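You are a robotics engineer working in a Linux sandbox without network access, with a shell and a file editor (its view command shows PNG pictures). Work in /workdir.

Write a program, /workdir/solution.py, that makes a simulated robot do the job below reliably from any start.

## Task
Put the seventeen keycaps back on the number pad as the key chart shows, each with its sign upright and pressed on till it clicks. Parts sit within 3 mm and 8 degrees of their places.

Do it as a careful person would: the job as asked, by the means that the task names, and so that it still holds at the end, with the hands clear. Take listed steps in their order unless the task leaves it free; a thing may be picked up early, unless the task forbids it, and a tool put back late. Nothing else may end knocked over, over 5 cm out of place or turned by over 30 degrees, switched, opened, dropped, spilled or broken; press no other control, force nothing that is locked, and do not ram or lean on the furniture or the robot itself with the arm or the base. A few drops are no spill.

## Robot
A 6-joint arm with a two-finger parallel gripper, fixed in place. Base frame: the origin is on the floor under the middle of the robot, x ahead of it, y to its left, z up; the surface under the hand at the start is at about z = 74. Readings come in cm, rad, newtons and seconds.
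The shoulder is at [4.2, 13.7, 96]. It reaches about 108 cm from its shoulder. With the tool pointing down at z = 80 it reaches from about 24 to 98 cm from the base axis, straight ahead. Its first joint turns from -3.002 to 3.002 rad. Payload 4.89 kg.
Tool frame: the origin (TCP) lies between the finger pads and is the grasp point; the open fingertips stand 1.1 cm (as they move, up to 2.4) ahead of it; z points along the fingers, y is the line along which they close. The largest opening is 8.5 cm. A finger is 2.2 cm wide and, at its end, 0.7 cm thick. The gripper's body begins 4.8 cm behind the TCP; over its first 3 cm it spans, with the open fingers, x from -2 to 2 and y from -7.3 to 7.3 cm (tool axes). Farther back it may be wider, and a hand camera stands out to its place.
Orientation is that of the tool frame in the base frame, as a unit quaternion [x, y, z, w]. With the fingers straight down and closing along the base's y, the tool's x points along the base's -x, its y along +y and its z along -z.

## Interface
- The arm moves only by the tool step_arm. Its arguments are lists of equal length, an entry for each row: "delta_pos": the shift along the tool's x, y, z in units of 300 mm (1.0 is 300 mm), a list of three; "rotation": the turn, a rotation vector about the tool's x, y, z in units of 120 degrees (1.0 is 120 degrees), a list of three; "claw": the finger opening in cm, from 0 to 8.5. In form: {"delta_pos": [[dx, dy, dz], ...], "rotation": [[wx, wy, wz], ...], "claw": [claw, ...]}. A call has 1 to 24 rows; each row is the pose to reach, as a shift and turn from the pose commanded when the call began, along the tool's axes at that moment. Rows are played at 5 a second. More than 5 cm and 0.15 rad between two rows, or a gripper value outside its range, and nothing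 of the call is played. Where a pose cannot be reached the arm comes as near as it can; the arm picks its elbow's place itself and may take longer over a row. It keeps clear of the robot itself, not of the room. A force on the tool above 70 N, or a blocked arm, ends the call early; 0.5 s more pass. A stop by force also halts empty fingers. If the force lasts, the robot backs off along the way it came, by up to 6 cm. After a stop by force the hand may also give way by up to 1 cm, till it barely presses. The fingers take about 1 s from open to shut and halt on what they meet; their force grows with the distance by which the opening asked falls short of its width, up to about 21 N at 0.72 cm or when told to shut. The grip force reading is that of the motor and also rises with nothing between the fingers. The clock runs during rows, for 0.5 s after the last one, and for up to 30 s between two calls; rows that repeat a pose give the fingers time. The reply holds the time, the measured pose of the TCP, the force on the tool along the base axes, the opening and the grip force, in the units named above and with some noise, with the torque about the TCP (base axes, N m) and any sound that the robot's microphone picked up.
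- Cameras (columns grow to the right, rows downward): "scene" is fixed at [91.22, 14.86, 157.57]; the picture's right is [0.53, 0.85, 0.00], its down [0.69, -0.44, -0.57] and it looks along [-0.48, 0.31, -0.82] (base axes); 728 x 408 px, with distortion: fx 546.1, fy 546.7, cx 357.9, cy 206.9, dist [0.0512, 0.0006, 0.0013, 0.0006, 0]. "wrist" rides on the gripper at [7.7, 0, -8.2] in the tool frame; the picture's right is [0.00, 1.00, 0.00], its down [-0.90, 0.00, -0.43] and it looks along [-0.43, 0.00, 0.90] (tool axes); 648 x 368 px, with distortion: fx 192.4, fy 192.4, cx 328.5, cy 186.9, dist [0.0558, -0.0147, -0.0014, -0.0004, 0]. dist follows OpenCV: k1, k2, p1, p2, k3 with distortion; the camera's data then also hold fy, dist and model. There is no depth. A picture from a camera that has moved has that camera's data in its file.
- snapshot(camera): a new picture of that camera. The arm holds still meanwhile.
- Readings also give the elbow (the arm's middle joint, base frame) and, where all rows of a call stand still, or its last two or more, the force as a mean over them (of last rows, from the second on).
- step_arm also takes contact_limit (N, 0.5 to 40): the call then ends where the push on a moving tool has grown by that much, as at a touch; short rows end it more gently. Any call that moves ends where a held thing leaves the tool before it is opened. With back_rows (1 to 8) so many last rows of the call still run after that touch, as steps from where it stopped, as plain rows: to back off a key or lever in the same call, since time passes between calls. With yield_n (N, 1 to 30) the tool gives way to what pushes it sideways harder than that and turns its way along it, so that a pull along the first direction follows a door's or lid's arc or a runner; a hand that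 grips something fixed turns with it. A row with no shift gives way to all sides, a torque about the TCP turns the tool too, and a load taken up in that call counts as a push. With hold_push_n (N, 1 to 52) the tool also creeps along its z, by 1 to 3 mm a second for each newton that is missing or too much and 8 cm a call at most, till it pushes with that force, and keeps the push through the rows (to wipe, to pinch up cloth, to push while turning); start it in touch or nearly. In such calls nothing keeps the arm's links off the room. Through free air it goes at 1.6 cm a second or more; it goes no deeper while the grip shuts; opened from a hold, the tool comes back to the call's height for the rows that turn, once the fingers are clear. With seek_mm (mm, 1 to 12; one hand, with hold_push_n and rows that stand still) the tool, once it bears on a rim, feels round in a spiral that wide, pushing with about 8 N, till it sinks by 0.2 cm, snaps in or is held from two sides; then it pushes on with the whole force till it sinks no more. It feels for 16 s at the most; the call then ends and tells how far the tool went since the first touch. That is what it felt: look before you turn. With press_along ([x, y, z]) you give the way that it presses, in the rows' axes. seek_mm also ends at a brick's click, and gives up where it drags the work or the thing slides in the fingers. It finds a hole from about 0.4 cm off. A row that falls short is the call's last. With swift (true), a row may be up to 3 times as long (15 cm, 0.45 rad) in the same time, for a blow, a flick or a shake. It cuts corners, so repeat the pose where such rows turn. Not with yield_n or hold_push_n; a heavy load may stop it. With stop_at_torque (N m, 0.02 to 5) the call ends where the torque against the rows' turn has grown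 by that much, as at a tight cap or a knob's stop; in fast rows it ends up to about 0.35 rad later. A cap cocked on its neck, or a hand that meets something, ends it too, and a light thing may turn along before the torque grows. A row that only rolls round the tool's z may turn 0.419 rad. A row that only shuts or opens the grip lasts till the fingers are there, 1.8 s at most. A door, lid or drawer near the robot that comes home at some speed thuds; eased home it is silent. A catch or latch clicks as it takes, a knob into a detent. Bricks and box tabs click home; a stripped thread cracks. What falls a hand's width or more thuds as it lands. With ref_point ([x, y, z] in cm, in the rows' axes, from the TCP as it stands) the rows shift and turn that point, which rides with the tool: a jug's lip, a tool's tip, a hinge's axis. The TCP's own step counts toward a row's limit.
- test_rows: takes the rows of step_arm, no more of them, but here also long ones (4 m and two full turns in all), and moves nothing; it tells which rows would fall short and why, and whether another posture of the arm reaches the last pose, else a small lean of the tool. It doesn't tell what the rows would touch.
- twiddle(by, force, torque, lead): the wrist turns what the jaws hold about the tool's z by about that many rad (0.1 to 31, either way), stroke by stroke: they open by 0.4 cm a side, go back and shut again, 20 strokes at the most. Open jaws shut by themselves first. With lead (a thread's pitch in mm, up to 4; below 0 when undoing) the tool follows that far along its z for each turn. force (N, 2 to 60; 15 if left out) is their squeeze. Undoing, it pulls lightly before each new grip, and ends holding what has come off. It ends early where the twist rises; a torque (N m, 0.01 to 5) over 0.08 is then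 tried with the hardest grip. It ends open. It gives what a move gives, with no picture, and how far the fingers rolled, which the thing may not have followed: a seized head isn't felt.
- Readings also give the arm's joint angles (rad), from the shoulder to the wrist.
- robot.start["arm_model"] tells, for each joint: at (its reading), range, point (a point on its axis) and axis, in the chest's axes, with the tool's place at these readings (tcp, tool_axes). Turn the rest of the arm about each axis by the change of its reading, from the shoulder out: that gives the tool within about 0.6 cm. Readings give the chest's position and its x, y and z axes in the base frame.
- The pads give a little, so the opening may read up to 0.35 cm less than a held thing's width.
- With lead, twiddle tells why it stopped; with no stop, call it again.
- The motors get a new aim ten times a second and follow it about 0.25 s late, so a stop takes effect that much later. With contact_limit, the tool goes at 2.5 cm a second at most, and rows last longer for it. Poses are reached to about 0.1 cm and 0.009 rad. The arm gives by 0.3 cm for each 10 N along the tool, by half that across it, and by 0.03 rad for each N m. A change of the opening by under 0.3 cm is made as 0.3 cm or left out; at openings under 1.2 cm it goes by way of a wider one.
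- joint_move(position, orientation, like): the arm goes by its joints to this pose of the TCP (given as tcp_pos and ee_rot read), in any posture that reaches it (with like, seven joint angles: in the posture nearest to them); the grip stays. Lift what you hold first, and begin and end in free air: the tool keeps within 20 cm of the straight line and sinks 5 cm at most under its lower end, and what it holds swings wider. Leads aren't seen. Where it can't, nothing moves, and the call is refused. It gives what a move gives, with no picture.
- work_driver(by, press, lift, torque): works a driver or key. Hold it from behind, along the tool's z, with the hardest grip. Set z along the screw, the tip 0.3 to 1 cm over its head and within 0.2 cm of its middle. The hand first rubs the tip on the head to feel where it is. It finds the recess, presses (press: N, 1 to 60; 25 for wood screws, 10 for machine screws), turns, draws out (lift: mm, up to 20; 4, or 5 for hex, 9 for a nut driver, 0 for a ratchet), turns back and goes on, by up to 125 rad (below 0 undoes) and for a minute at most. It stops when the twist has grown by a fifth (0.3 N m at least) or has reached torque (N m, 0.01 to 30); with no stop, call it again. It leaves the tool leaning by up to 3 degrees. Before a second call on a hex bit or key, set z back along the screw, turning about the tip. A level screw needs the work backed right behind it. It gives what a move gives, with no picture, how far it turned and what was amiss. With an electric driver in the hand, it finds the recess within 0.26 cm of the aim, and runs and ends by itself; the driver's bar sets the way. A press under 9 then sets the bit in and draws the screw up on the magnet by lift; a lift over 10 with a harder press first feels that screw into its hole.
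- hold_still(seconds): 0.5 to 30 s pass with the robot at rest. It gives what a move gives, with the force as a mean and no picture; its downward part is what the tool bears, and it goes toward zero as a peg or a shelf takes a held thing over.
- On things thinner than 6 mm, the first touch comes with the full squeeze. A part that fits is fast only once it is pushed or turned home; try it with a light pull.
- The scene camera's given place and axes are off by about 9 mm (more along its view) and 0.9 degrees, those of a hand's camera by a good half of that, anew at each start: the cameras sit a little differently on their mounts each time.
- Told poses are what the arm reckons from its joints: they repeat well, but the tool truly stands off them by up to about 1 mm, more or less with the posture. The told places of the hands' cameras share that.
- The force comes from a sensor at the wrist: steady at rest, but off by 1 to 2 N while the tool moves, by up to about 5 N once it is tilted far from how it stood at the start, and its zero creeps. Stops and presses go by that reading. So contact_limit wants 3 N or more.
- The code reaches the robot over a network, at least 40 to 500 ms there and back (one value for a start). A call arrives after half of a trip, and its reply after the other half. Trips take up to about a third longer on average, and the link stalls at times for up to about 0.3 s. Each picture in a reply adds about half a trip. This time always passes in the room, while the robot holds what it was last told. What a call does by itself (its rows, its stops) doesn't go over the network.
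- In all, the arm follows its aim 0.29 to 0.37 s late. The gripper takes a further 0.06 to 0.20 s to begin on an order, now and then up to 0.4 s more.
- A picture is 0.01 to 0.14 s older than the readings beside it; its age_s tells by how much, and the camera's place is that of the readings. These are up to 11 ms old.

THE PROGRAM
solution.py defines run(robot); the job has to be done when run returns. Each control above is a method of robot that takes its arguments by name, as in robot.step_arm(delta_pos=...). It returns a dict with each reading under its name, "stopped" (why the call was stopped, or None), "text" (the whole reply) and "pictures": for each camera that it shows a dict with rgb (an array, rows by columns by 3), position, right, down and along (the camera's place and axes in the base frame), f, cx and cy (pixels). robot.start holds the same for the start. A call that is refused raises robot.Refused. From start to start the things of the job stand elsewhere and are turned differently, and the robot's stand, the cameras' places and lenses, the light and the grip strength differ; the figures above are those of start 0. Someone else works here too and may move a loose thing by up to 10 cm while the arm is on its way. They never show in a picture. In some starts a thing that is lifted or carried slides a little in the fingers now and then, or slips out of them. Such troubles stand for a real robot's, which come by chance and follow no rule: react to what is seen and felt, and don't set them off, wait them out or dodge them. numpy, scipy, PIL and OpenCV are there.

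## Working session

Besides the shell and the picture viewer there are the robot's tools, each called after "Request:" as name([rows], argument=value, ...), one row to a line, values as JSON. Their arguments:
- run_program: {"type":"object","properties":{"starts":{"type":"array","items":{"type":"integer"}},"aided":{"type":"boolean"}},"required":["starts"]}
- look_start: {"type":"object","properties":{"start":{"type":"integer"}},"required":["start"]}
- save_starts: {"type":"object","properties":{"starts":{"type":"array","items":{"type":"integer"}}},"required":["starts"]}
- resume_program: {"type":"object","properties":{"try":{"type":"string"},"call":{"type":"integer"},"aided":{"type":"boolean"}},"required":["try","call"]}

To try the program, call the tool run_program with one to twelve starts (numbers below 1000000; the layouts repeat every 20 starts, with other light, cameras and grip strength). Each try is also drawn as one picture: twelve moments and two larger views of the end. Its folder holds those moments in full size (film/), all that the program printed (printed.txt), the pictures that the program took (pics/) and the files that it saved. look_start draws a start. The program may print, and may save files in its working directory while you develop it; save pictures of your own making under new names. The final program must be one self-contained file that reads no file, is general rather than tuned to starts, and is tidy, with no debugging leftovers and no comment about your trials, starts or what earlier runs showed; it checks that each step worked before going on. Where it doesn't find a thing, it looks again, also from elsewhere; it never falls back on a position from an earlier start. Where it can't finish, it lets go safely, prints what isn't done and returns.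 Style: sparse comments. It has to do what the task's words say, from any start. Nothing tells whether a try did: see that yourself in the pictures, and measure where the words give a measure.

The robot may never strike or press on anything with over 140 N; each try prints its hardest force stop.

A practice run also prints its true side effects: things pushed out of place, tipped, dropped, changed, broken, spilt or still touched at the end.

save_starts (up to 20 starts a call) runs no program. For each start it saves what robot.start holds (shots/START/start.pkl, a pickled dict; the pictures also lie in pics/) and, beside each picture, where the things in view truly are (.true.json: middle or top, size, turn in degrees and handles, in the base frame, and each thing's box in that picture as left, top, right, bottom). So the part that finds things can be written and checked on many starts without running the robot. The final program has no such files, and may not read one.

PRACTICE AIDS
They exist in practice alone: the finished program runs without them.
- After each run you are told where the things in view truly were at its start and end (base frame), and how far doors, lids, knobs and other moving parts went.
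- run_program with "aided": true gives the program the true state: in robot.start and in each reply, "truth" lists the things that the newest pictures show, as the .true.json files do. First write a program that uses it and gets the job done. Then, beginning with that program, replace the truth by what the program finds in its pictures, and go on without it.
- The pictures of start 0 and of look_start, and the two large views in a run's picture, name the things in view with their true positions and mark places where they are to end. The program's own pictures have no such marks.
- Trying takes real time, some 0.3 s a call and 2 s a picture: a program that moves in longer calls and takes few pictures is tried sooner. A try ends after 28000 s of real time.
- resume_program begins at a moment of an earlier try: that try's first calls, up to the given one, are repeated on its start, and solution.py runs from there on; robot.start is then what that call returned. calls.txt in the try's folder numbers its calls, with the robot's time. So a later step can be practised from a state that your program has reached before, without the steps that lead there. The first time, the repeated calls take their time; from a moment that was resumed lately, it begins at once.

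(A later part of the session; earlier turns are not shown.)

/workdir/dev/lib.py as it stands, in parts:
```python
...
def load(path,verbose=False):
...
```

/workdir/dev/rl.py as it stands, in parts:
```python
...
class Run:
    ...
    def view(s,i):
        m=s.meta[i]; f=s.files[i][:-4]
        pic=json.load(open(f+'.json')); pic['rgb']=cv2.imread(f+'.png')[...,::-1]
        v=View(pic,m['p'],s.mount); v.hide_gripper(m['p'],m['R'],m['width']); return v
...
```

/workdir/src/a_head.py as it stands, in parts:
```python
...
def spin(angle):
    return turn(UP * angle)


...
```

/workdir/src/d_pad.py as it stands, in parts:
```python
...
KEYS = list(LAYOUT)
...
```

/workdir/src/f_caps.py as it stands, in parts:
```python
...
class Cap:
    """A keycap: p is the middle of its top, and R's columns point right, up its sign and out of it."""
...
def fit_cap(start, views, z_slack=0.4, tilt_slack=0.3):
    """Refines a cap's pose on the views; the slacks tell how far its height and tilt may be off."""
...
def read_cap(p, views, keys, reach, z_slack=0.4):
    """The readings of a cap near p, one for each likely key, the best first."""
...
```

```bash
cd /workdir && cat src/a_head.py src/b_arm.py src/c_view.py src/d_pad.py; cut -c1-150 src/e_signs.py | head -8; cat src/g_room.py src/h_grasp.py
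```

```text
"""Puts the seventeen keycaps back on the number pad. Lengths are in cm, angles in rad."""
import base64
import copy
import itertools
import math

import cv2
import numpy as np
from scipy.optimize import least_squares, minimize
from scipy.spatial.transform import Rotation

UP = np.array([0.0, 0.0, 1.0])
TABLE_Z = 74.0


def turn(rotvec):
    return cv2.Rodrigues(np.asarray(rotvec, float))[0]


def rotvec_of(R):
    return Rotation.from_matrix(R).as_rotvec()


def spin(angle):
    return turn(UP * angle)


def heading(angle):
    return np.array([math.cos(angle), math.sin(angle), 0.0])


def wrap(angle):
    return (angle + math.pi) % (2 * math.pi) - math.pi


def unit(v):
    return v / max(np.linalg.norm(v), 1e-9)


def at_height(p, z):
    return np.array([p[0], p[1], z])


def flat_distance(a, b):
    return math.hypot(a[0] - b[0], a[1] - b[1])


def tilt_of(axis):
    """The rotation vector that takes the vertical to this axis."""
    across = np.cross(UP, axis)
    return unit(across) * math.atan2(np.linalg.norm(across), axis[2])


def hand(yaw, lean=0.0):
    """Fingers down, the camera facing along yaw; a positive lean points the fingers ahead."""
    return spin(yaw) @ turn([0, -lean, 0]) @ np.diag([-1.0, 1.0, -1.0])


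def tilt_and_yaw(R):
    tilt = tilt_of(-R[:, 2])
    x = turn(-tilt) @ R[:, 0]
    return tilt, math.atan2(-x[1], -x[0])


class Arm:
    """Moves the tool to poses in the base frame and knows what the joints allow."""

    def __init__(self, robot):
        self.robot = robot
        self.reading = robot.start
        self.claw = min(8.5, robot.start["grip_width"])
        self.heard = ""
        model = robot.start["arm_model"]
        self.used = [i for i, axis in enumerate(model["axis"]) if any(axis)]
        chest, axes = np.array(robot.start["chest position"]), np.array(robot.start["chest axes"])
        self.q0 = np.array(model["at"])[self.used]
        self.limits = np.array(model["range"])[self.used]
        self.points = np.array(model["point"])[self.used] @ axes + chest
        self.axes = np.array(model["axis"])[self.used] @ axes
        self.p0 = np.array(model["tcp"]) @ axes + chest
        self.R0 = (np.array(model["tool_axes"]) @ axes).T

    @property
    def p(self):
        return np.array(self.reading["tcp_pos"], float)

    @property
    def R(self):
        return Rotation.from_quat(self.reading["ee_rot"]).as_matrix()

    @property
    def q(self):
        return np.array(self.reading["joint angles"])[self.used]

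    @property
    def width(self):
        return self.reading["grip_width"]

    @property
    def clicked(self):
        return "snap" in self.heard or "click" in self.heard

    def bearing(self, p):
        return math.atan2(p[1] - self.points[0][1], p[0] - self.points[0][0])

    def forward(self, q):
        R, t, points, axes = np.eye(3), np.zeros(3), [], []
        for point, axis, angle in zip(self.points, self.axes, q - self.q0):
            points.append(R @ point + t)
            axes.append(R @ axis)
            step = turn(axis * angle)
            R, t = R @ step, t + R @ (point - step @ point)
        p = R @ self.p0 + t
        return p, R @ self.R0, np.vstack([np.cross(axes, p - np.array(points)).T, 30 * np.array(axes).T])

    def solve(self, p, R):
        """The joint angles for a pose, or None where it is not comfortably in reach."""
        q = self.q0.copy()
        q[0] += wrap(self.bearing(p) - self.bearing(self.p0))
        q[5] += q[0] - self.q0[0] - tilt_and_yaw(R)[1] + tilt_and_yaw(self.R0)[1]
        for _ in range(25):
            now_p, now_R, J = self.forward(q)
            error = np.r_[p - now_p, 30 * rotvec_of(R @ now_R.T)]
            if np.linalg.norm(error) < 0.03:
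                q[5] = wrap(q[5])
                margin = np.array([0.08, 0.08, 0.3, 0.08, 0.08, 0.08])
                inside = (q > self.limits[:, 0] + margin) & (q < self.limits[:, 1] - margin)
                return q if inside.all() and abs(math.sin(q[4])) > 0.3 else None
            step = J.T @ np.linalg.solve(J @ J.T + 0.5 * np.eye(6), error)
            q += step * min(1.0, 0.4 / np.abs(step).max())
        return None

    def play(self, poses, **options):
        """Plays (position, orientation) rows; True if all of them ran."""
        p, R = self.p, self.R
        self.reading = self.robot.step_arm(
            delta_pos=[(R.T @ (to_p - p) / 30).tolist() for to_p, _ in poses],
            rotation=[(rotvec_of(R.T @ to_R) / math.radians(120)).tolist() for _, to_R in poses],
            claw=[float(self.claw)] * len(poses), **options)
        self.heard += " ".join(line for line in self.reading["text"].splitlines() if line.startswith("heard"))
        return not self.reading["stopped"]

    def path(self, start, end, pace=4.0):
        """The rows of a straight move that turns the wrist the way round that its range allows."""
        (tilt0, yaw0), (tilt1, yaw1) = tilt_and_yaw(start[1]), tilt_and_yaw(end[1])
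        swing = wrap(yaw1 - yaw0)
        if abs(swing) > 0.05:
            q0 = self.q if np.array_equal(start[0], self.p) else self.solve(*start)
            q1 = self.solve(*end)
            if q0 is not None and q1 is not None:
                swing += 2 * math.pi * round((q1[0] - q0[0] - q1[5] + q0[5] - swing) / (2 * math.pi))
        angle = abs(swing) + np.linalg.norm(tilt1 - tilt0)
        count = max(1, math.ceil(np.linalg.norm(end[0] - start[0]) / pace), math.ceil(angle / 0.12))
        return [(start[0] + s * (end[0] - start[0]), turn(tilt0 + s * (tilt1 - tilt0)) @ hand(yaw0 + s * swing))
                for s in np.arange(1, count + 1) / count]

    def follow(self, poses, **options):
        poses = poses + poses[-1:]
        size = math.ceil(len(poses) / math.ceil(len(poses) / 22))
        for i in range(0, len(poses), size):
            p, R = poses[i]
            astray = np.linalg.norm(p - self.p) > 4.9 or np.linalg.norm(rotvec_of(self.R.T @ R)) > 0.148
            if astray or not self.play(poses[i:i + size], **options):
                return False
        return True

    def move(self, p, R=None, claw=None, pace=4.0, **options):
        self.claw = self.claw if claw is None else claw
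        return self.follow(self.path((self.p, self.R), (p, self.R if R is None else R), pace), **options)

    def settle(self, p, R, tolerance=0.05):
        """Trims away what a move has left of its error."""
        for _ in range(3):
            if np.linalg.norm(self.p - p) < tolerance and np.linalg.norm(rotvec_of(self.R.T @ R)) < 0.008:
                break
            if not self.move(p, R):
                return False
        return True

    def grip(self, claw):
        self.claw = claw
        return self.play([(self.p, self.R)] * 4)


class View:
    """A picture with its camera. mount is the camera's offset from the anchor and its extra turn."""

    def __init__(self, picture, anchor=None, mount=None):
        self.rgb = np.asarray(picture["rgb"], np.float32)
        self.grey = blur(self.rgb @ np.float32([0.6, 0.4, 0.0]), 0.6)
        self.K = np.array([[picture["f"], 0, picture["cx"]], [0, picture.get("fy", picture["f"]), picture["cy"]], [0, 0, 1]])
        self.dist = np.array(picture.get("dist", np.zeros(5)), float)
        self.anchor = np.array(picture["position"] if anchor is None else anchor, float)
        u, _, vt = np.linalg.svd(np.array([picture["right"], picture["down"], picture["along"]], float).T)
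        self.told_R = u @ vt
        self.clear = np.ones(self.grey.shape, np.uint8)
        self.told_mount = np.r_[self.told_R.T @ (picture["position"] - self.anchor), 0, 0, 0]
        self.remount(self.told_mount if mount is None else mount)

    def remount(self, mount):
        self.p = self.anchor + self.told_R @ mount[:3]
        self.R = self.told_R @ turn(mount[3:])

    def project(self, points):
        c = (np.asarray(points, float) - self.p) @ self.R
        depth = np.maximum(c[..., 2], 1e-3)
        x, y = c[..., 0] / depth, c[..., 1] / depth
        k1, k2, p1, p2, k3 = self.dist[:5]
        r2 = np.minimum(x * x + y * y, 3.6)
        radial = 1 + r2 * (k1 + r2 * (k2 + r2 * k3))
        x, y = (x * radial + 2 * p1 * x * y + p2 * (r2 + 2 * x * x),
                y * radial + 2 * p2 * x * y + p1 * (r2 + 2 * y * y))
        return np.stack([self.K[0, 0] * x + self.K[0, 2], self.K[1, 1] * y + self.K[1, 2]], -1)

    def rays(self, pixels):
        xy = cv2.undistortPoints(np.asarray(pixels, float).reshape(-1, 1, 2), self.K, self.dist).reshape(-1, 2)
        return np.c_[xy, np.ones(len(xy))] @ self.R.T

    def on_level(self, pixels, z):
        rays = self.rays(pixels)
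        return self.p + rays * ((z - self.p[2]) / np.minimum(rays[:, 2], -1e-3))[:, None]

    def sample(self, image, points):
        """The image's values where a grid of points appears."""
        uv = np.clip(self.project(points), -9, 9999).astype(np.float32)
        return cv2.remap(image, uv[..., 0], uv[..., 1], cv2.INTER_LINEAR)

    def sees(self, points):
        u, v = np.moveaxis(np.rint(np.clip(self.project(points), -9, 9999)).astype(int), -1, 0)
        rows, columns = self.clear.shape
        inside = (u > 1) & (u < columns - 2) & (v > 1) & (v < rows - 2)
        return inside & (self.clear[np.clip(v, 0, rows - 1), np.clip(u, 0, columns - 1)] > 0)

    def hide(self, corners):
        """Marks the outline of a convex body as not to be looked at."""
        pixels = np.rint(np.clip(self.project(corners), -3000, 3000)).astype(np.int32)
        cv2.fillConvexPoly(self.clear, cv2.convexHull(pixels), 0)

    def without(self, caps):
        view = copy.copy(self)
        view.clear = self.clear.copy()
        for cap in caps:
            view.hide(cap.middle + 1.1 * (cap.outline() - cap.middle))
        return view

    def hide_gripper(self, p, R, width):
        tip = tip_reach(width)
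        for side in (-1, 1):
            inner = side * (width / 2 + 0.02)
            pad = box((-1.15, 1.15), (inner, inner + side * 0.85), (tip + 0.05, tip - 3.8))
            link = box((-1.45, 1.45), (inner + side * 0.3, inner + side * 3.0), (tip - 3.4, -6.0))
            knuckle = box((-2.1, 2.1), (side * 0.6, side * 7.6), (-4.6, -6.0))
            self.hide(p + np.vstack([pad, box((-1.0, 1.0), (inner + side * 1.8,), (tip - 2.0,))]) @ R.T)
            self.hide(p + np.vstack([link, knuckle]) @ R.T)
        self.hide(p + box((-2.0, 3.2), (-4, 4), (-4.6, -6.0)) @ R.T)


def tip_reach(width):
    """How far the fingertips stand ahead of the TCP at an opening."""
    return float(np.interp(width, [0, 1.6, 3, 4.5, 6, 7.5, 8.5], [2.4, 2.4, 2.32, 2.17, 1.9, 1.5, 1.1]))


def box(x, y, z):
    return np.array([[i, j, k] for i in x for j in y for k in z], float)


def level_grid(middle, reach, step, z):
    steps = np.arange(-reach, reach + step / 2, step)
    x, y = np.meshgrid(middle[0] + steps, middle[1] + steps)
    return np.stack([x, y, np.full(x.shape, z)], -1)


def blur(image, sigma):
    return cv2.GaussianBlur(image, (0, 0), sigma)


def peaks(score, radius, least):
    """Rows and columns of the local maxima, the highest first."""
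    top = cv2.dilate(score, cv2.getStructuringElement(cv2.MORPH_ELLIPSE, (2 * radius + 1,) * 2))
    rows, columns = np.nonzero((score >= top) & (score > least))
    order = np.argsort(-score[rows, columns])
    return list(zip(rows[order], columns[order]))



class Block:
    """A box that the hand keeps off."""

    def __init__(self, p, R, half):
        self.p, self.R, self.half = p, R, np.array(half, float)

    def gaps(self, points):
        outside = abs((points - self.p) @ self.R) - self.half
        return np.linalg.norm(np.maximum(outside, 0), axis=1) + np.minimum(outside.max(1), 0)

    def gap(self, points):
        return float(self.gaps(points).min())


def gripper_points(p, R, width):
    """Points on the outside of the fingers, the gripper's body, the camera and the wrist."""
    tip, inner, across = tip_reach(width), width / 2, np.linspace(-1.1, 1.1, 9)
    parts = [box(across, (inner, inner + 0.35, inner + 0.7), (tip,))]
    parts += [box(across, (inner, inner + 1.0 + 0.17 * back), (tip - back,)) for back in (0.45, 0.8, 1.2, 1.6, 2.2, 3)]
    parts += [box((-1.5, 0, 1.5), (inner + 2.4,), (tip - 4,)), box((-2, 0, 2), (inner + 3.8,), (-3.2,)),
              box((-2, 2), (3, 7.3), (-4.8, -7.8)), box((5, 10), (0, 4), (-7, -11)),
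              box((-5.5, 0, 5.5), (0, 5.5), (-11, -16, -22, -28))]
    half = np.vstack(parts)
    return p + np.vstack([half, half * [1, -1, 1]]) @ R.T

PITCH = 1.905
# Column and row of each key's middle on the chart, counted from its far left.
LAYOUT = {
    "Num Lock": (0, 0), "/": (1, 0), "*": (2, 0), "-": (3, 0),
    "7": (0, 1), "8": (1, 1), "9": (2, 1), "+": (3, 1.5),
    "4": (0, 2), "5": (1, 2), "6": (2, 2),
    "1": (0, 3), "2": (1, 3), "3": (2, 3), "Enter": (3, 3.5),
    "0": (0.5, 4), ".": (2, 4),
}
KEYS = list(LAYOUT)
SPOTS = np.array([[(c - 1.5) * PITCH, (2 - r) * PITCH, 0.0] for c, r in LAYOUT.values()])


def stems_in(view, z):
    """The places at height z, and the pixels, of small red things on a dark ground."""
    red = view.rgb[..., 0] - view.rgb[..., 1:].max(-1)
    size = 0.2 * view.K[0, 0] / (view.p[2] - z)
    blob = blur(red, 0.6 * size) - blur(red, 2 * size)
    ground = blur(view.rgb[..., 1], 1.2 * size)
    reach = int(2 * size + 1.5)
    grid = np.mgrid[-reach:reach + 1, -reach:reach + 1][::-1].reshape(2, -1).T
    soft = blur(red, 0.25 * size)
    found = []
    for v, u in peaks(blob / (ground + 12) * view.clear, int(2.5 * size) + 1, 0.09)[:60]:
        patch = soft[max(v - reach, 0):v + reach + 1, max(u - reach, 0):u + reach + 1].ravel()
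        if len(patch) == len(grid):
            floor = np.median(patch)
            weight = np.maximum(patch - floor - 0.35 * (patch.max() - floor), 0)
            found.append((u, v) + weight @ grid / max(weight.sum(), 1e-6))
    pixels = np.array(found).reshape(-1, 2)
    return view.on_level(pixels, z) if found else np.zeros((0, 3)), pixels


def fit_plane_motion(local, seen, weights=None):
    """The shift and turn that lay local points on seen ones."""
    w = np.ones(len(local)) if weights is None else weights
    a, b = local - np.average(local, 0, w), seen - np.average(seen, 0, w)
    yaw = math.atan2(w @ (a[:, 0] * b[:, 1] - a[:, 1] * b[:, 0]), w @ (a[:, 0] * b[:, 0] + a[:, 1] * b[:, 1]))
    return np.average(seen - local @ spin(yaw).T, 0, w), yaw


def match_stems(points, keys, stretch=0.0):
    """Lays the pattern of these keys' stems on points; gives the place, the turn and the matched pairs."""
    keys = np.array(keys)
    if min(len(points), len(keys)) < 6:
        return None
    z, pattern = points[:, 0] + 1j * points[:, 1], SPOTS[keys, 0] + 1j * SPOTS[keys, 1]
    steps, own_steps, best = z[None] - z[:, None], pattern[None] - pattern[:, None], (np.inf, None)
    for a in range(min(len(keys), 10)):
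        b = abs(abs(own_steps[a]) - 2 * PITCH).argmin()
        turns = steps / (own_steps[a, b] + 1e-9)
        i, j = np.nonzero(abs(abs(turns) - 1) < 0.07 + stretch)
        if len(i):
            gaps = abs((z[i, None] + own_steps[a] * turns[i, j, None])[..., None] - z)
            cost = np.minimum(gaps.min(-1), 0.6).sum(-1)
            best = min(best, (cost.min(), gaps[cost.argmin()]), key=lambda pair: pair[0])
    matched = [] if best[1] is None else np.nonzero(best[1].min(1) < 0.45)[0]
    if len(matched) < 0.75 * len(keys):
        return None
    seen = best[1].argmin(1)[matched]
    return (*fit_plane_motion(SPOTS[keys[matched]], points[seen]), keys[matched], seen)


def calibrate(sightings, middle, yaw):
    """Solves for the camera's mount and the pad's place from (view, keys, pixels)."""
    told = sightings[0][0].told_mount

    def residuals(x):
        stems = SPOTS @ spin(x[8]).T + [x[6], x[7], middle[2]]
        errors = []
        for view, keys, pixels in sightings:
            view.remount(x[:6])
            errors.append((view.project(stems[keys]) - pixels).ravel())
        return np.concatenate(errors + [(x[:3] - told[:3]) / 2])

    fit = least_squares(residuals, np.r_[told, middle[:2], yaw], loss="soft_l1", f_scale=0.4)
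    error = np.median(np.abs(residuals(fit.x)))
    return fit.x[:6], at_height(fit.x[6:8], middle[2]), fit.x[8], error


def pad_guesses(view):
    """Places where a dark thing with red specks lies on a teal board, the likeliest first."""
    step = 0.5
    grid = level_grid((0, 0), 115, step, TABLE_Z + 2)
    seen = view.sees(grid) & (view.p[2] - TABLE_Z > 0.4 * np.linalg.norm(grid - view.p, axis=-1))
    rgb = view.sample(view.rgb, grid) + 6
    teal = np.clip(np.minimum(rgb[..., 1] / rgb[..., 0] - 1, 3 * (rgb[..., 1] / rgb[..., 2] - 0.75)), 0, 0.3)
    y, x = np.mgrid[-22:23, -22:23] * step
    disc, ring = np.hypot(x, y) < 3.5, (np.hypot(x, y) > 7) & (np.hypot(x, y) < 11)

    def mean(image, kernel):
        return cv2.filter2D(np.float32(image * seen), -1, np.float32(kernel / kernel.sum()))

    shade = np.log(rgb[..., 1])
    darker = mean(shade, ring) / np.maximum(mean(1.0, ring), 0.3) - mean(shade, disc)
    score = np.maximum(mean(teal, ring) - mean(teal, disc), 0) * np.clip(darker, 0, 1.2) * (mean(1.0, disc) > 0.9)
    return [(score[at], grid[at]) for at in peaks(score, 16, 0.03)[:3]]


# The ink of the seventeen signs, in the order of KEYS: a PNG strip at 20 pixels a cm.
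SIGN_STRIP = """
iVBORw0KGgoAAAANSUhEUgAAAdwAAAAcCAAAAADuV1EpAAAJx0lEQVRo3u1aLXcjOxLV2w0xLGpYNFA0UHRh/wX/Bc9PGNNlazqw6UDRgaKBRQOLGu4t
te30R8npzsnsO7v7+pz3JjNKS/V561apQ/jr+Z99/lj/q5G1qLtCrLL1YI50+7EUb0sOIo3jiFS1tS+F8kiHEPLy1Ygd6w9a3PNspaV6DJrVFxOHaVuH
sN1og9mk6Lpfflq9LXWxNMzGBz1vFTQe+fqTnhbbUkpQQkt2zIY1OFByFl/KJCdpHxpJZHncIUEMuFB7xxfcmSzSe8pz1zGCU92lZM4tfXbX7LTcb7Qa
4TjIks/lq53LnP0FCKsWiJvkvIUtk+O/7sBwQYRVz94ajoLzz36+cKC2bWBT8qFncJCTn3xMEBHvLWOG4iFS4zQ+doRIYcM7d82ykE/bvJsOUQpxF77p
Fzu3gYWxM9VhgPMm75bTNemjk0kpyjkHuDEt8hN5hCSCmzrpt2JaSjU/XXG+SfMlyn3o0lIUy/iiyd8xJiqnQscUuwUa2JZn4WNM5bwtcaOcMh0hTL/S


# Heights above the board on which the pad stands.
BOARD_THICKNESS = 0.5
PLATE_TOP = 1.45
SWITCH_TOP = 2.05
STEM_SEEN = 2.6
STEM_TOP = 2.75
CLICKED_TOP = 3.23
RESTING_TOP = 3.36
RELEASE_TOP = 3.68
FREE_AIR = 3.9
LOOK_HEIGHT = 5.3


class Pad:
    """The number pad: p is on the board under the middle of the keys, and R's y points to its far side."""

    def __init__(self, p, yaw):
        self.p, self.yaw, self.R = p, yaw, spin(yaw)

    def spot(self, key, height):
        return self.p + self.R @ SPOTS[key] + height * UP

    def cap(self, key, height=CLICKED_TOP):
        return Cap(key, self.spot(key, height), self.R)

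    def covers(self, points, margin):
        return (abs((points - self.p) @ self.R - [0, 0.6, 0])[..., :2] < np.array([4.3, 6.0]) + margin).all(-1)

    def blocks(self, seated):
        bare = [Block(self.spot(key, 0), self.R, half) for key in range(len(KEYS)) if key not in seated
                for half in ((0.6, 0.6, SWITCH_TOP), (0.22, 0.22, STEM_TOP))]
        return [Block(self.p + self.R @ [0, 0.6, 0], self.R, (4.45, 6.1, PLATE_TOP + 0.05))] + bare + [self.cap(key).block() for key in seated]

    def sighted(self, view, seated):
        """The pad as a view shows it near this place, the keys that agree with it and those that don't."""
        stems = np.vstack([stems_in(view, self.p[2] + STEM_SEEN)[0], np.full(3, 1e3)])
        points, in_view = {}, []
        for key in range(len(KEYS)):
            if key in seated:
                cap = fit_cap(self.cap(key), [view], 0.01, 0.02)
                visible, point, found = cap.sights, cap.p, cap.score > 0.55
            else:
                spot = self.spot(key, STEM_SEEN)
                sight_line = spot + np.outer((0.02, 0.04, 0.07), view.p - spot)
                visible = (view.sees(spot + box((-0.3, 0.3), (-0.3, 0.3), (0,))).all()
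                           and all(self.cap(other).block().gap(sight_line) > 0.05 for other in seated))
                point = stems[np.linalg.norm(stems - spot, axis=1).argmin()]
                found = flat_distance(point, spot) < 0.7
            in_view += [key] * bool(visible)
            if visible and found:
                points[key] = at_height(point, self.p[2])
        if len(points) < 3:
            return self, [], in_view
        keys, points, weights = list(points), np.array(list(points.values())), np.ones(len(points))
        for _ in range(4):
            p, yaw = fit_plane_motion(SPOTS[keys], points, weights)
            errors = np.linalg.norm(SPOTS[keys] @ spin(yaw).T + p - points, axis=1)
            weights = 1 / (1 + (errors / 0.08) ** 2)
        agreeing = [key for key, error in zip(keys, errors) if error < 0.25]
        return Pad(p, yaw), agreeing, [key for key in in_view if key not in agreeing]

    def sought(self, view, seated):
        """The pad wherever a view shows it best, or None."""
        match = match_stems(stems_in(view, self.p[2] + STEM_SEEN)[0], [key for key in range(len(KEYS)) if key not in seated])
        places = [self] + ([Pad(at_height(match[0], self.p[2]), match[1])] if match else [])
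        if seated:
            for guess in BANK.guesses(view, self.p + CLICKED_TOP * UP, 13, LEVEL, list(seated))[:8]:
                cap = fit_cap(guess, [view], 0.01, 0.02)
                places.append(Pad(at_height(cap.p - spin(cap.yaw) @ SPOTS[cap.key], self.p[2]), cap.yaw))
        best = max((place.sighted(view, seated) for place in places), key=lambda result: len(result[1]))[0]
        pad, agreeing, others = best.sighted(view, seated)
        return pad if len(agreeing) >= max(6, len(others)) else None

    def is_at(self, other, keys):
        return all(flat_distance(self.spot(key, 0), other.spot(key, 0)) < 0.14 for key in keys)

    def strays(self, view, seated):
        """Places on the pad where a loose cap may lie, with their strength."""
        covered = [self.spot(key, CLICKED_TOP + (key in seated)) for key in self.sighted(view, seated)[2]]
        found = [(0.45, np.mean([other for other in covered if flat_distance(p, other) < 2.9], 0)) for p in covered]
        grid = level_grid(self.p, 8, 0.15, self.p[2] + CLICKED_TOP)
        free = self.covers(grid, 0.3) & view.without(self.cap(key) for key in seated).sees(grid)
        red, green, _ = np.moveaxis(view.sample(view.rgb, grid) + 6, -1, 0)
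        lighter = np.clip((green / (np.percentile(green[free], 40) if free.any() else 1) - 1.15) / 0.9, 0, 1)
        light = blur(np.float32(lighter * free * (red > 0.8 * green)), 3)
        ledge = [(0.3, self.p + self.R @ [x, 5.8, STEM_SEEN]) for x in (-2.7, 0, 2.7)]
        return found + ledge + [(0.6 * light[at], grid[at]) for at in peaks(light, 12, 0.25)]


def find_chart(views, pad):
    """The leaning plane behind the pad on which two views agree, as a block; None if there is none."""
    u, v = np.meshgrid(np.arange(-36, 36.1, 0.4), np.arange(1, 25, 0.4))
    details = [cv2.Sobel(blur(np.log(view.grey + 20), 1.2), -1, 1, 0) for view in views]

    def frame(x):
        return pad.p + x[0] * pad.R[:, 1], spin(pad.yaw + x[1]) @ turn([math.pi / 2 - x[2], 0, 0])

    def agreement(x):
        foot, R = frame(x)
        grid = foot + np.dstack([u, v, 0 * u]) @ R.T
        seen = views[0].sees(grid) & views[1].sees(grid)
        a, b = (view.sample(detail, grid) * seen for view, detail in zip(views, details))
        return a * b, (a * a + b * b) / 2

    def score(x):
        shared, total = agreement(x)
        return shared.sum() / (total.sum() + 1e-6)

    best = max(((ahead, yaw, 0.5) for ahead in np.arange(8, 30) for yaw in np.arange(-0.4, 0.41, 0.08)), key=score)
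    best = minimize(lambda x: -score(x), best, method="Nelder-Mead", options={
        "initial_simplex": np.array(best) + np.vstack([np.zeros(3), np.diag([0.5, 0.04, 0.04])]), "maxfev": 120}).x
    shared, total = (np.convolve(part.sum(0), np.ones(5), "same") for part in agreement(best))
    marked = u[0, (shared > 0.75 * total) & (total > 0.04 * total.max())]
    if score(best) < 0.4 or len(marked) < 20:
        return None
    foot, R = frame(best)
    return Block(foot + R @ [(marked[0] + marked[-1]) / 2, 13, -4], R, [(marked[-1] - marked[0]) / 2 + 2, 15, 4])


def free_spots(view, pad):
    """Places on the board with nothing near them, the nearest to the pad first."""
    grid = level_grid(pad.p, 24, 0.25, pad.p[2])
    rgb = np.log(blur(view.sample(view.rgb, grid), 1) + 8)
    bare = (rgb[..., 1] - rgb[..., 0] > 0.2) & (rgb[..., 2] - rgb[..., 1] < 0.1) & view.sees(grid)
    room = cv2.distanceTransform(np.uint8(bare), cv2.DIST_L2, 5) * 0.25
    score = np.minimum(room, 4.0) - 0.03 * np.linalg.norm(grid - pad.p + 3 * pad.R[:, 1], axis=-1)
    spots = [at for at in peaks(np.float32(score), 8, 0.0) if room[at] > 2.5 and not pad.covers(grid[at], 2.5)]
    roomy = [at for at in spots if room[at] > 3.3]
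    return [grid[at] for at in (roomy if len(roomy) > 1 else spots)]


CAMERA = np.array([7.7, 0.0, -8.2])
GRIP_DEPTH = 0.4
TOUCH = 4.0
ON_ITS_SIDE = math.pi / 2 + math.atan2(TAPER, CAP_HEIGHT)


class Grasp:
    """A way to hold a cap: sides 0 to 3 take it by two walls, 4 to 7 by its top and its foot.

    lean tips the hand about the line of the fingers, bite is how far the fingers reach over the cap,
    shift moves them along their width, and play is how much wider than the cap they open.
    """

    def __init__(self, key, side, lean=0.0, bite=GRIP_DEPTH, shift=0.0, play=1.0):
        self.key, self.lean, self.bite, self.shift, self.play = key, lean, bite, shift, play
        self.by_walls = side < 4
        frame = spin(side * math.pi / 2) @ turn([0 if self.by_walls else math.pi / 2, 0, 0])
        self.length, self.width, height = np.r_[2 * HALF[key], CAP_HEIGHT] @ abs(frame)
        self.opening = self.width + play
        self.fits_pad = self.by_walls and lean == 0 and bite == GRIP_DEPTH and shift == 0
        self.turn = frame @ hand(0, lean)
        extent = (self.length - TAPER) / 2 * abs(math.sin(lean)) + height / 2 * abs(math.cos(lean))
        self.offset = self.turn @ [shift, 0, bite - extent - tip_reach(self.width - 0.2)] - CAP_HEIGHT / 2 * UP

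    def tool(self, cap):
        """The tool's pose that holds a cap so."""
        return cap.p + cap.R @ self.offset, cap.R @ self.turn

    def held(self, p, R):
        """The cap in a tool at this pose."""
        cap_R = R @ self.turn.T
        return Cap(self.key, p - cap_R @ self.offset, cap_R)

    def outline(self, p, R):
        return np.vstack([gripper_points(p, R, self.width), self.held(p, R).outline()])

    def landing(self):
        """The hand's lean that sets the cap down best, and how many turns the cap then is from upright."""
        side = 1 + 0.7 * (self.length > 2)
        for pitch, turns in ((0, 0), (ON_ITS_SIDE, side), (-ON_ITS_SIDE, side), (math.pi, 2)) if self.by_walls else ((0, 1.2),):
            needed = wrap(self.lean - pitch)
            lean = float(np.clip(needed, -0.85, 0.55))
            R = hand(0, lean)
            drop = self.held(0 * UP, R).outline()[:, 2].min() - self.outline(0 * UP, R)[:, 2].min()
            if abs(needed - lean) < 0.27 and drop < 0.3:
                return lean, turns + abs(needed - lean) + drop
        return None, np.inf


def grasps_for(key):
    leans = (0, 0.25, 0.45, 0.65, 0.85, 1.1, 1.35, 1.6, 1.85, 2.1, 2.35, 2.6, 2.85, math.pi)
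    yield from (Grasp(key, side, play=play) for play in (1.0, 0.55) for side in range(4))
    for lean, sign, side in itertools.product(leans, (1, -1), range(8)):
        if (sign > 0 or 0 < lean < math.pi) and (side < 4 or lean < 0.7):
            yield from (Grasp(key, side, sign * lean, *way) for way in itertools.product((0.75, 0.5, 0.2), (0, 0.4, -0.4), (1.0, 0.55)))
```

```bash
cd /workdir && cat > dev/t38.py <<'EOF'
exec(open('/workdir/dev/rl.py').read())
C=pickle.load(open('/workdir/dev/exam.pkl','rb'))
runs={}
rows=[]
for d,I,key,p,tilt,tr in C:
    if tilt==0: continue
    r=runs.setdefault(d,None) or Run(d); runs[d]=r
    V=[r.view(i) for i in I]
    rd=[c for c in read_cap(p,V,[key],1.3)]
    if not rd: print('none',d,I); continue
    c=fit_cap(rd[0],V)
    lv=fit_cap(Cap(key,c.p,spin(c.yaw)),V,0.4,0.001); fr=fit_cap(lv,V)
    rows.append((tr[2],np.degrees(c.tilt),c.score,lv.score,np.degrees(fr.tilt),fr.score,lv.p[2],tr[1][2],len(V),KEYS[key],d,I))
for x in sorted(rows,key=lambda x:x[0]):
    if x[0]<45: print('true %3.0f read %3.0f s %.3f | level d %+.3f | refree %3.0f d %+.3f | z %.2f tz %.2f n %d %s %s %s'%(x[0],x[1],x[2],x[3]-x[2],x[4],x[5]-x[2],*x[6:]))
EOF
time python3 dev/t38.py
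```

```text
true   0 read   5 s 0.887 | level d -0.038 | refree   5 d -0.000 | z 77.79 tz 77.30 n 2 + 012_start0 [31, 32]
true   0 read   5 s 0.920 | level d -0.007 | refree   5 d -0.000 | z 77.83 tz 77.30 n 2 Enter 012_start0 [74, 75]
true   0 read   2 s 0.940 | level d -0.005 | refree   2 d +0.001 | z 77.82 tz 77.30 n 2 / 012_start0 [99, 100]
true   0 read   3 s 0.726 | level d -0.028 | refree   3 d -0.003 | z 77.77 tz 77.30 n 2 0 012_start1 [35, 36]
true   0 read  37 s 0.794 | level d +0.044 | refree   5 d +0.048 | z 75.60 tz 75.10 n 2 1 012_start1 [37, 38]
true   0 read   1 s 0.747 | level d -0.007 | refree   1 d +0.000 | z 77.70 tz 77.30 n 2 Enter 012_start1 [76, 77]
true   0 read   1 s 0.813 | level d -0.008 | refree   1 d -0.000 | z 77.68 tz 77.30 n 2 Enter 012_start10 [46, 47]
true   0 read   5 s 0.714 | level d -0.106 | refree   5 d +0.001 | z 77.65 tz 77.30 n 2 Enter 012_start13 [50, 51]
true   0 read   1 s 0.876 | level d +0.003 | refree   1 d -0.000 | z 77.66 tz 77.30 n 2 0 012_start13 [80, 81]
true   0 read   3 s 0.792 | level d +0.002 | refree   3 d -0.000 | z 77.89 tz 77.30 n 2 Enter 012_start5 [23, 24]
true   0 read   1 s 0.859 | level d -0.007 | refree   1 d +0.000 | z 77.12 tz 76.60 n 2 Enter 013_start12 [108, 109]
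true   0 read   3 s 0.907 | level d +0.003 | refree   3 d -0.001 | z 77.82 tz 77.30 n 2 Enter 013_start12 [115, 116]
true   0 read   2 s 0.960 | level d -0.001 | refree   2 d -0.000 | z 77.86 tz 77.30 n 2 + 013_start12 [144, 145]
true   0 read   2 s 0.974 | level d +0.002 | refree   2 d +0.000 | z 77.80 tz 77.20 n 2 - 013_start17 [137, 138]
true   0 read   2 s 0.868 | level d -0.003 | refree   2 d +0.000 | z 77.69 tz 77.30 n 2 Enter 013_start19 [133, 134]
true   0 read  20 s 0.805 | level d +0.002 | refree  18 d +0.031 | z 75.07 tz 74.60 n 2 / 013_start19 [282, 283]
true   0 read   2 s 0.971 | level d +0.002 | refree   2 d -0.000 | z 77.75 tz 77.30 n 6 0 013_start2 [137, 138, 139, 140, 141, 142]
true   0 read  15 s 0.913 | level d +0.016 | refree  12 d +0.003 | z 75.12 tz 74.60 n 2 / 013_start2 [184, 185]
true   0 read   2 s 0.973 | level d -0.000 | refree   2 d -0.000 | z 77.84 tz 77.30 n 2 3 013_start3 [137, 138]
true   0 read   3 s 0.886 | level d +0.003 | refree   3 d -0.001 | z 77.83 tz 77.30 n 2 0 013_start3 [187, 188]
true   0 read  11 s 0.960 | level d +0.006 | refree   9 d +0.003 | z 75.14 tz 74.60 n 2 / 013_start3 [220, 221]
true   0 read  34 s 0.722 | level d +0.236 | refree   9 d +0.237 | z 78.82 tz 78.30 n 2 / 013_start3 [236, 237]
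true   0 read   4 s 0.954 | level d +0.004 | refree   4 d -0.001 | z 77.84 tz 77.30 n 2 + 013_start4 [121, 122]
true   0 read   4 s 0.909 | level d +0.004 | refree   4 d -0.001 | z 77.81 tz 77.30 n 2 Enter 013_start4 [173, 174]
true   0 read   8 s 0.962 | level d +0.003 | refree   8 d +0.001 | z 75.09 tz 74.60 n 2 / 013_start4 [175, 176]
true   0 read   2 s 0.964 | level d -0.006 | refree   2 d -0.000 | z 77.85 tz 77.30 n 2 0 013_start6 [114, 115]
true   0 read   2 s 0.873 | level d -0.015 | refree   2 d +0.000 | z 77.04 tz 76.60 n 2 + 013_start6 [151, 152]
true   0 read   1 s 0.855 | level d +0.001 | refree   1 d -0.001 | z 77.85 tz 77.30 n 2 0 013_start9 [65, 66]
true   0 read  12 s 0.894 | level d +0.039 | refree  12 d +0.003 | z 78.96 tz 78.30 n 2 3 013_start9 [93, 94]
true   0 read   3 s 0.794 | level d -0.004 | refree   3 d -0.000 | z 77.89 tz 77.30 n 2 + 013_start9 [118, 119]
true   0 read  12 s 0.930 | level d +0.005 | refree  12 d +0.000 | z 75.26 tz 74.60 n 2 / 013_start9 [171, 172]
true   0 read   4 s 0.954 | level d -0.002 | refree   4 d +0.000 | z 75.08 tz 74.60 n 2 / 014_start11 [151, 152]
true   0 read  17 s 0.868 | level d +0.017 | refree   7 d -0.001 | z 75.04 tz 74.60 n 2 / 014_start14 [160, 161]
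true   0 read   1 s 0.968 | level d +0.001 | refree   1 d -0.000 | z 77.63 tz 77.20 n 2 - 014_start15 [180, 181]
true   0 read   2 s 0.891 | level d -0.007 | refree   2 d +0.000 | z 77.73 tz 77.30 n 2 Enter 014_start15 [218, 219]
true   0 read   3 s 0.819 | level d -0.019 | refree   3 d -0.000 | z 77.77 tz 77.30 n 2 Enter 014_start18 [75, 76]
true   0 read   2 s 0.970 | level d -0.001 | refree   2 d -0.000 | z 77.93 tz 77.30 n 2 4 014_start18 [177, 178]
true   0 read   1 s 0.939 | level d +0.002 | refree   1 d -0.002 | z 77.95 tz 77.30 n 2 + 014_start37 [118, 119]
true   0 read   2 s 0.911 | level d -0.001 | refree   2 d -0.000 | z 77.91 tz 77.30 n 2 Enter 014_start37 [148, 149]
true   0 read   3 s 0.695 | level d -0.011 | refree   3 d +0.002 | z 77.72 tz 77.30 n 2 Enter 014_start7 [55, 56]
true   0 read   3 s 0.945 | level d -0.008 | refree   3 d -0.000 | z 77.70 tz 77.30 n 2 0 014_start8 [138, 139]
true   0 read  15 s 0.939 | level d -0.063 | refree  14 d -0.002 | z 75.03 tz 74.60 n 2 / 014_start8 [203, 204]
true   0 read   3 s 0.950 | level d +0.001 | refree   2 d +0.000 | z 77.76 tz 77.30 n 2 9 015_start23 [126, 127]
true   0 read   3 s 0.947 | level d +0.008 | refree   2 d +0.001 | z 77.74 tz 77.30 n 2 + 015_start23 [148, 149]
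true   0 read   4 s 0.894 | level d -0.005 | refree   4 d +0.000 | z 77.71 tz 77.30 n 2 Enter 015_start23 [185, 186]
true   0 read   2 s 0.925 | level d +0.001 | refree   2 d +0.000 | z 77.74 tz 77.30 n 2 * 015_start23 [205, 206]
true   0 read  11 s 0.933 | level d +0.017 | refree  11 d +0.001 | z 75.14 tz 74.60 n 2 / 015_start23 [207, 208]
true   0 read   3 s 0.945 | level d -0.009 | refree   3 d -0.000 | z 77.78 tz 77.30 n 2 / 015_start23 [223, 224]
true   0 read   4 s 0.867 | level d -0.023 | refree   4 d -0.002 | z 77.79 tz 77.30 n 2 Num Lock 015_start27 [109, 110]
true   0 read   2 s 0.931 | level d -0.005 | refree   2 d -0.000 | z 77.77 tz 77.30 n 2 0 015_start30 [81, 82]
true   0 read   1 s 0.792 | level d -0.000 | refree   1 d -0.000 | z 77.74 tz 77.30 n 2 Enter 015_start30 [106, 107]
true   0 read   3 s 0.944 | level d -0.002 | refree   3 d +0.000 | z 77.93 tz 77.30 n 2 - 015_start35 [110, 111]
true   0 read   4 s 0.932 | level d +0.016 | refree   4 d -0.002 | z 78.02 tz 77.30 n 2 + 015_start35 [116, 117]
true   0 read   2 s 0.876 | level d +0.003 | refree   2 d -0.000 | z 77.89 tz 77.30 n 2 Enter 015_start35 [131, 132]
true   0 read  12 s 0.931 | level d -0.052 | refree  11 d +0.000 | z 75.06 tz 74.60 n 2 / 015_start39 [209, 210]
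true   1 read   4 s 0.831 | level d +0.010 | refree   4 d +0.000 | z 78.34 tz 77.80 n 2 0 013_start6 [107, 108]
true  12 read  15 s 0.862 | level d -0.058 | refree  15 d +0.006 | z 75.36 tz 74.80 n 2 6 012_start16 [51, 52]
true  14 read  17 s 0.953 | level d -0.038 | refree  17 d +0.000 | z 75.22 tz 74.90 n 2 3 012_start13 [39, 40]
true  14 read  17 s 0.954 | level d -0.079 | refree  17 d -0.000 | z 75.29 tz 74.90 n 2 2 014_start11 [124, 125]
true  14 read  17 s 0.946 | level d -0.056 | refree  17 d -0.000 | z 75.33 tz 74.90 n 2 1 014_start7 [100, 101]
true  14 read  18 s 0.963 | level d -0.065 | refree  18 d +0.000 | z 75.31 tz 74.90 n 2 5 014_start7 [111, 112]
true  14 read  16 s 0.961 | level d -0.076 | refree  17 d -0.001 | z 75.29 tz 74.90 n 2 1 015_start27 [111, 112]
true  15 read  16 s 0.915 | level d -0.085 | refree  16 d +0.003 | z 75.39 tz 74.90 n 2 1 012_start5 [37, 38]
true  15 read  16 s 0.969 | level d -0.047 | refree  16 d +0.000 | z 75.36 tz 74.90 n 2 1 013_start3 [79, 80]
true  15 read  17 s 0.962 | level d -0.058 | refree  17 d -0.000 | z 75.34 tz 74.90 n 2 1 015_start23 [154, 155]
true  15 read  17 s 0.968 | level d -0.100 | refree  17 d -0.001 | z 75.30 tz 74.90 n 2 5 015_start27 [118, 119]
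true  16 read  16 s 0.956 | level d -0.097 | refree  16 d +0.000 | z 75.47 tz 74.90 n 2 * 013_start2 [123, 124]
true  16 read  16 s 0.947 | level d -0.021 | refree  16 d -0.001 | z 75.41 tz 74.90 n 2 - 014_start14 [153, 154]
true  16 read  18 s 0.934 | level d -0.067 | refree  18 d +0.000 | z 75.35 tz 74.90 n 2 5 014_start15 [131, 132]
true  16 read  18 s 0.936 | level d -0.136 | refree  18 d +0.000 | z 75.56 tz 74.90 n 2 5 015_start35 [71, 72]
true  17 read  20 s 0.961 | level d -0.156 | refree  20 d +0.000 | z 75.43 tz 74.80 n 2 1 013_start12 [40, 41]
true  17 read  23 s 0.711 | level d -0.074 | refree  22 d +0.002 | z 77.44 tz 76.90 n 2 0 013_start17 [69, 70]
true  17 read  17 s 0.930 | level d -0.109 | refree  17 d -0.002 | z 75.39 tz 74.90 n 2 * 013_start19 [241, 242]
true  17 read  21 s 0.963 | level d -0.093 | refree  21 d -0.000 | z 75.27 tz 74.80 n 2 - 013_start2 [40, 41]
true  17 read  19 s 0.982 | level d -0.079 | refree  19 d -0.000 | z 75.30 tz 74.90 n 2 2 013_start3 [123, 124]
true  17 read  21 s 0.936 | level d -0.055 | refree  21 d +0.001 | z 75.32 tz 74.90 n 2 2 014_start7 [86, 87]
true  17 read  21 s 0.965 | level d -0.081 | refree  21 d -0.000 | z 75.29 tz 74.90 n 2 2 015_start27 [80, 81]
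true  17 read  16 s 0.930 | level d -0.052 | refree  16 d +0.001 | z 75.42 tz 74.90 n 2 * 015_start39 [202, 203]
true  18 read  20 s 0.967 | level d -0.065 | refree  20 d +0.000 | z 75.28 tz 74.80 n 2 6 013_start12 [146, 147]
true  18 read  21 s 0.954 | level d -0.195 | refree  21 d +0.001 | z 75.33 tz 74.90 n 2 6 013_start2 [101, 102]
true  18 read  21 s 0.948 | level d -0.155 | refree  21 d +0.000 | z 75.30 tz 74.80 n 2 Num Lock 013_start3 [61, 62]
true  18 read  20 s 0.900 | level d -0.039 | refree  20 d +0.002 | z 75.72 tz 75.00 n 2 + 013_start9 [111, 112]
true  18 read  19 s 0.889 | level d -0.106 | refree  19 d -0.001 | z 75.37 tz 74.90 n 2 Num Lock 014_start11 [113, 114]
true  18 read  19 s 0.864 | level d -0.119 | refree  18 d +0.002 | z 75.31 tz 74.80 n 2 Num Lock 014_start14 [142, 143]
true  18 read  21 s 0.959 | level d -0.120 | refree  21 d -0.001 | z 75.40 tz 74.90 n 2 2 015_start23 [168, 169]
true  19 read  21 s 0.910 | level d -0.101 | refree  21 d -0.003 | z 75.23 tz 74.80 n 2 Num Lock 013_start19 [115, 116]
true  19 read  22 s 0.956 | level d -0.095 | refree  22 d +0.000 | z 75.30 tz 74.90 n 2 3 013_start2 [30, 31]
true  19 read  20 s 0.933 | level d -0.198 | refree  20 d +0.000 | z 75.71 tz 74.90 n 2 9 014_start37 [161, 162]
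true  19 read  20 s 0.845 | level d -0.064 | refree  20 d -0.009 | z 78.24 tz 77.60 n 2 0 014_start5 [90, 91]
true  19 read  20 s 0.915 | level d -0.128 | refree  20 d -0.001 | z 75.47 tz 74.80 n 2 Num Lock 015_start23 [105, 106]
true  19 read  19 s 0.932 | level d -0.121 | refree  19 d -0.000 | z 75.30 tz 74.80 n 2 Num Lock 015_start39 [77, 78]
true  20 read  23 s 0.922 | level d -0.073 | refree  22 d -0.002 | z 75.37 tz 74.80 n 3 3 012_start0 [84, 85, 86]
true  20 read  22 s 0.931 | level d -0.090 | refree  22 d +0.000 | z 75.43 tz 75.00 n 2 Num Lock 013_start17 [160, 161]
true  20 read  22 s 0.851 | level d -0.136 | refree  22 d +0.000 | z 75.50 tz 75.00 n 2 Num Lock 014_start37 [120, 121]
true  20 read  21 s 0.950 | level d -0.280 | refree  21 d +0.002 | z 77.39 tz 77.00 n 2 6 015_start27 [28, 29]
true  20 read  22 s 0.943 | level d -0.159 | refree  21 d +0.001 | z 77.41 tz 77.00 n 2 1 015_start30 [28, 29]
true  21 read  24 s 0.936 | level d -0.128 | refree  24 d -0.000 | z 75.51 tz 74.90 n 2 1 012_start0 [37, 38]
true  21 read  21 s 0.956 | level d -0.204 | refree  21 d -0.000 | z 75.32 tz 74.90 n 2 5 012_start10 [31, 32]
true  21 read  21 s 0.845 | level d -0.156 | refree  20 d +0.005 | z 75.54 tz 75.00 n 3 8 012_start5 [68, 69, 71]
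true  21 read  21 s 0.943 | level d -0.176 | refree  21 d +0.000 | z 75.44 tz 74.90 n 2 Num Lock 013_start12 [68, 69]
true  21 read  22 s 0.964 | level d -0.151 | refree  22 d -0.002 | z 75.29 tz 75.00 n 2 6 013_start3 [40, 41]
true  21 read  23 s 0.923 | level d -0.290 | refree  23 d +0.001 | z 75.54 tz 74.90 n 2 2 014_start37 [70, 71]
true  21 read  22 s 0.952 | level d -0.125 | refree  21 d -0.000 | z 75.64 tz 75.00 n 2 8 014_start5 [159, 160]
true  21 read  24 s 0.958 | level d -0.336 | refree  23 d +0.001 | z 75.38 tz 75.00 n 2 6 015_start23 [71, 72]
true  21 read  21 s 0.955 | level d -0.180 | refree  21 d +0.000 | z 75.36 tz 74.90 n 2 5 015_start30 [49, 50]
true  22 read  25 s 0.501 | level d -0.155 | refree  25 d -0.009 | z 77.97 tz 77.40 n 6 6 013_start17 [85, 86, 88, 89, 90, 91]
true  22 read  23 s 0.599 | level d -0.028 | refree  21 d +0.121 | z 77.71 tz 77.50 n 3 Enter 013_start3 [162, 163, 164]
true  22 read  25 s 0.964 | level d -0.176 | refree  25 d +0.000 | z 75.44 tz 75.00 n 2 2 013_start9 [19, 20]
true  22 read  25 s 0.968 | level d -0.174 | refree  11 d -0.145 | z 75.54 tz 75.00 n 2 7 015_start28 [207, 208]
true  23 read  25 s 0.913 | level d -0.182 | refree   3 d -0.193 | z 75.49 tz 74.90 n 2 Num Lock 012_start10 [67, 68]
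true  23 read  24 s 0.977 | level d -0.212 | refree  13 d -0.199 | z 75.50 tz 75.00 n 2 7 014_start8 [144, 145]
true  23 read  26 s 0.916 | level d -0.263 | refree  26 d -0.004 | z 75.31 tz 74.90 n 2 Num Lock 015_start30 [108, 109]
true  24 read  25 s 0.948 | level d -0.284 | refree  25 d -0.001 | z 77.98 tz 77.40 n 2 - 014_start15 [177, 178]
true  25 read  27 s 0.950 | level d -0.148 | refree  27 d +0.001 | z 75.51 tz 75.00 n 2 0 012_start0 [105, 106]
true  27 read  29 s 0.904 | level d -0.336 | refree   7 d -0.307 | z 75.63 tz 74.90 n 2 6 014_start18 [134, 135]
true  28 read  30 s 0.955 | level d -0.368 | refree  30 d -0.000 | z 75.45 tz 74.90 n 2 8 013_start17 [291, 292]
true  28 read  29 s 0.894 | level d -0.315 | refree  29 d -0.001 | z 75.51 tz 74.90 n 2 8 014_start37 [154, 155]
true  29 read  32 s 0.967 | level d -0.330 | refree  32 d +0.000 | z 78.11 tz 77.50 n 2 - 013_start17 [134, 135]
true  30 read  31 s 0.782 | level d -0.299 | refree  31 d +0.000 | z 78.02 tz 77.50 n 2 - 013_start17 [131, 132]
true  31 read  60 s -0.890 | level d -0.283 | refree  25 d -0.426 | z 78.42 tz 77.50 n 2 Enter 014_start8 [98, 99]
true  36 read  37 s 0.858 | level d -0.780 | refree  36 d -0.002 | z 76.33 tz 76.10 n 2 + 014_start15 [193, 194]
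real	1m18.251s
user	1m34.525s
sys	0m0.987s
```

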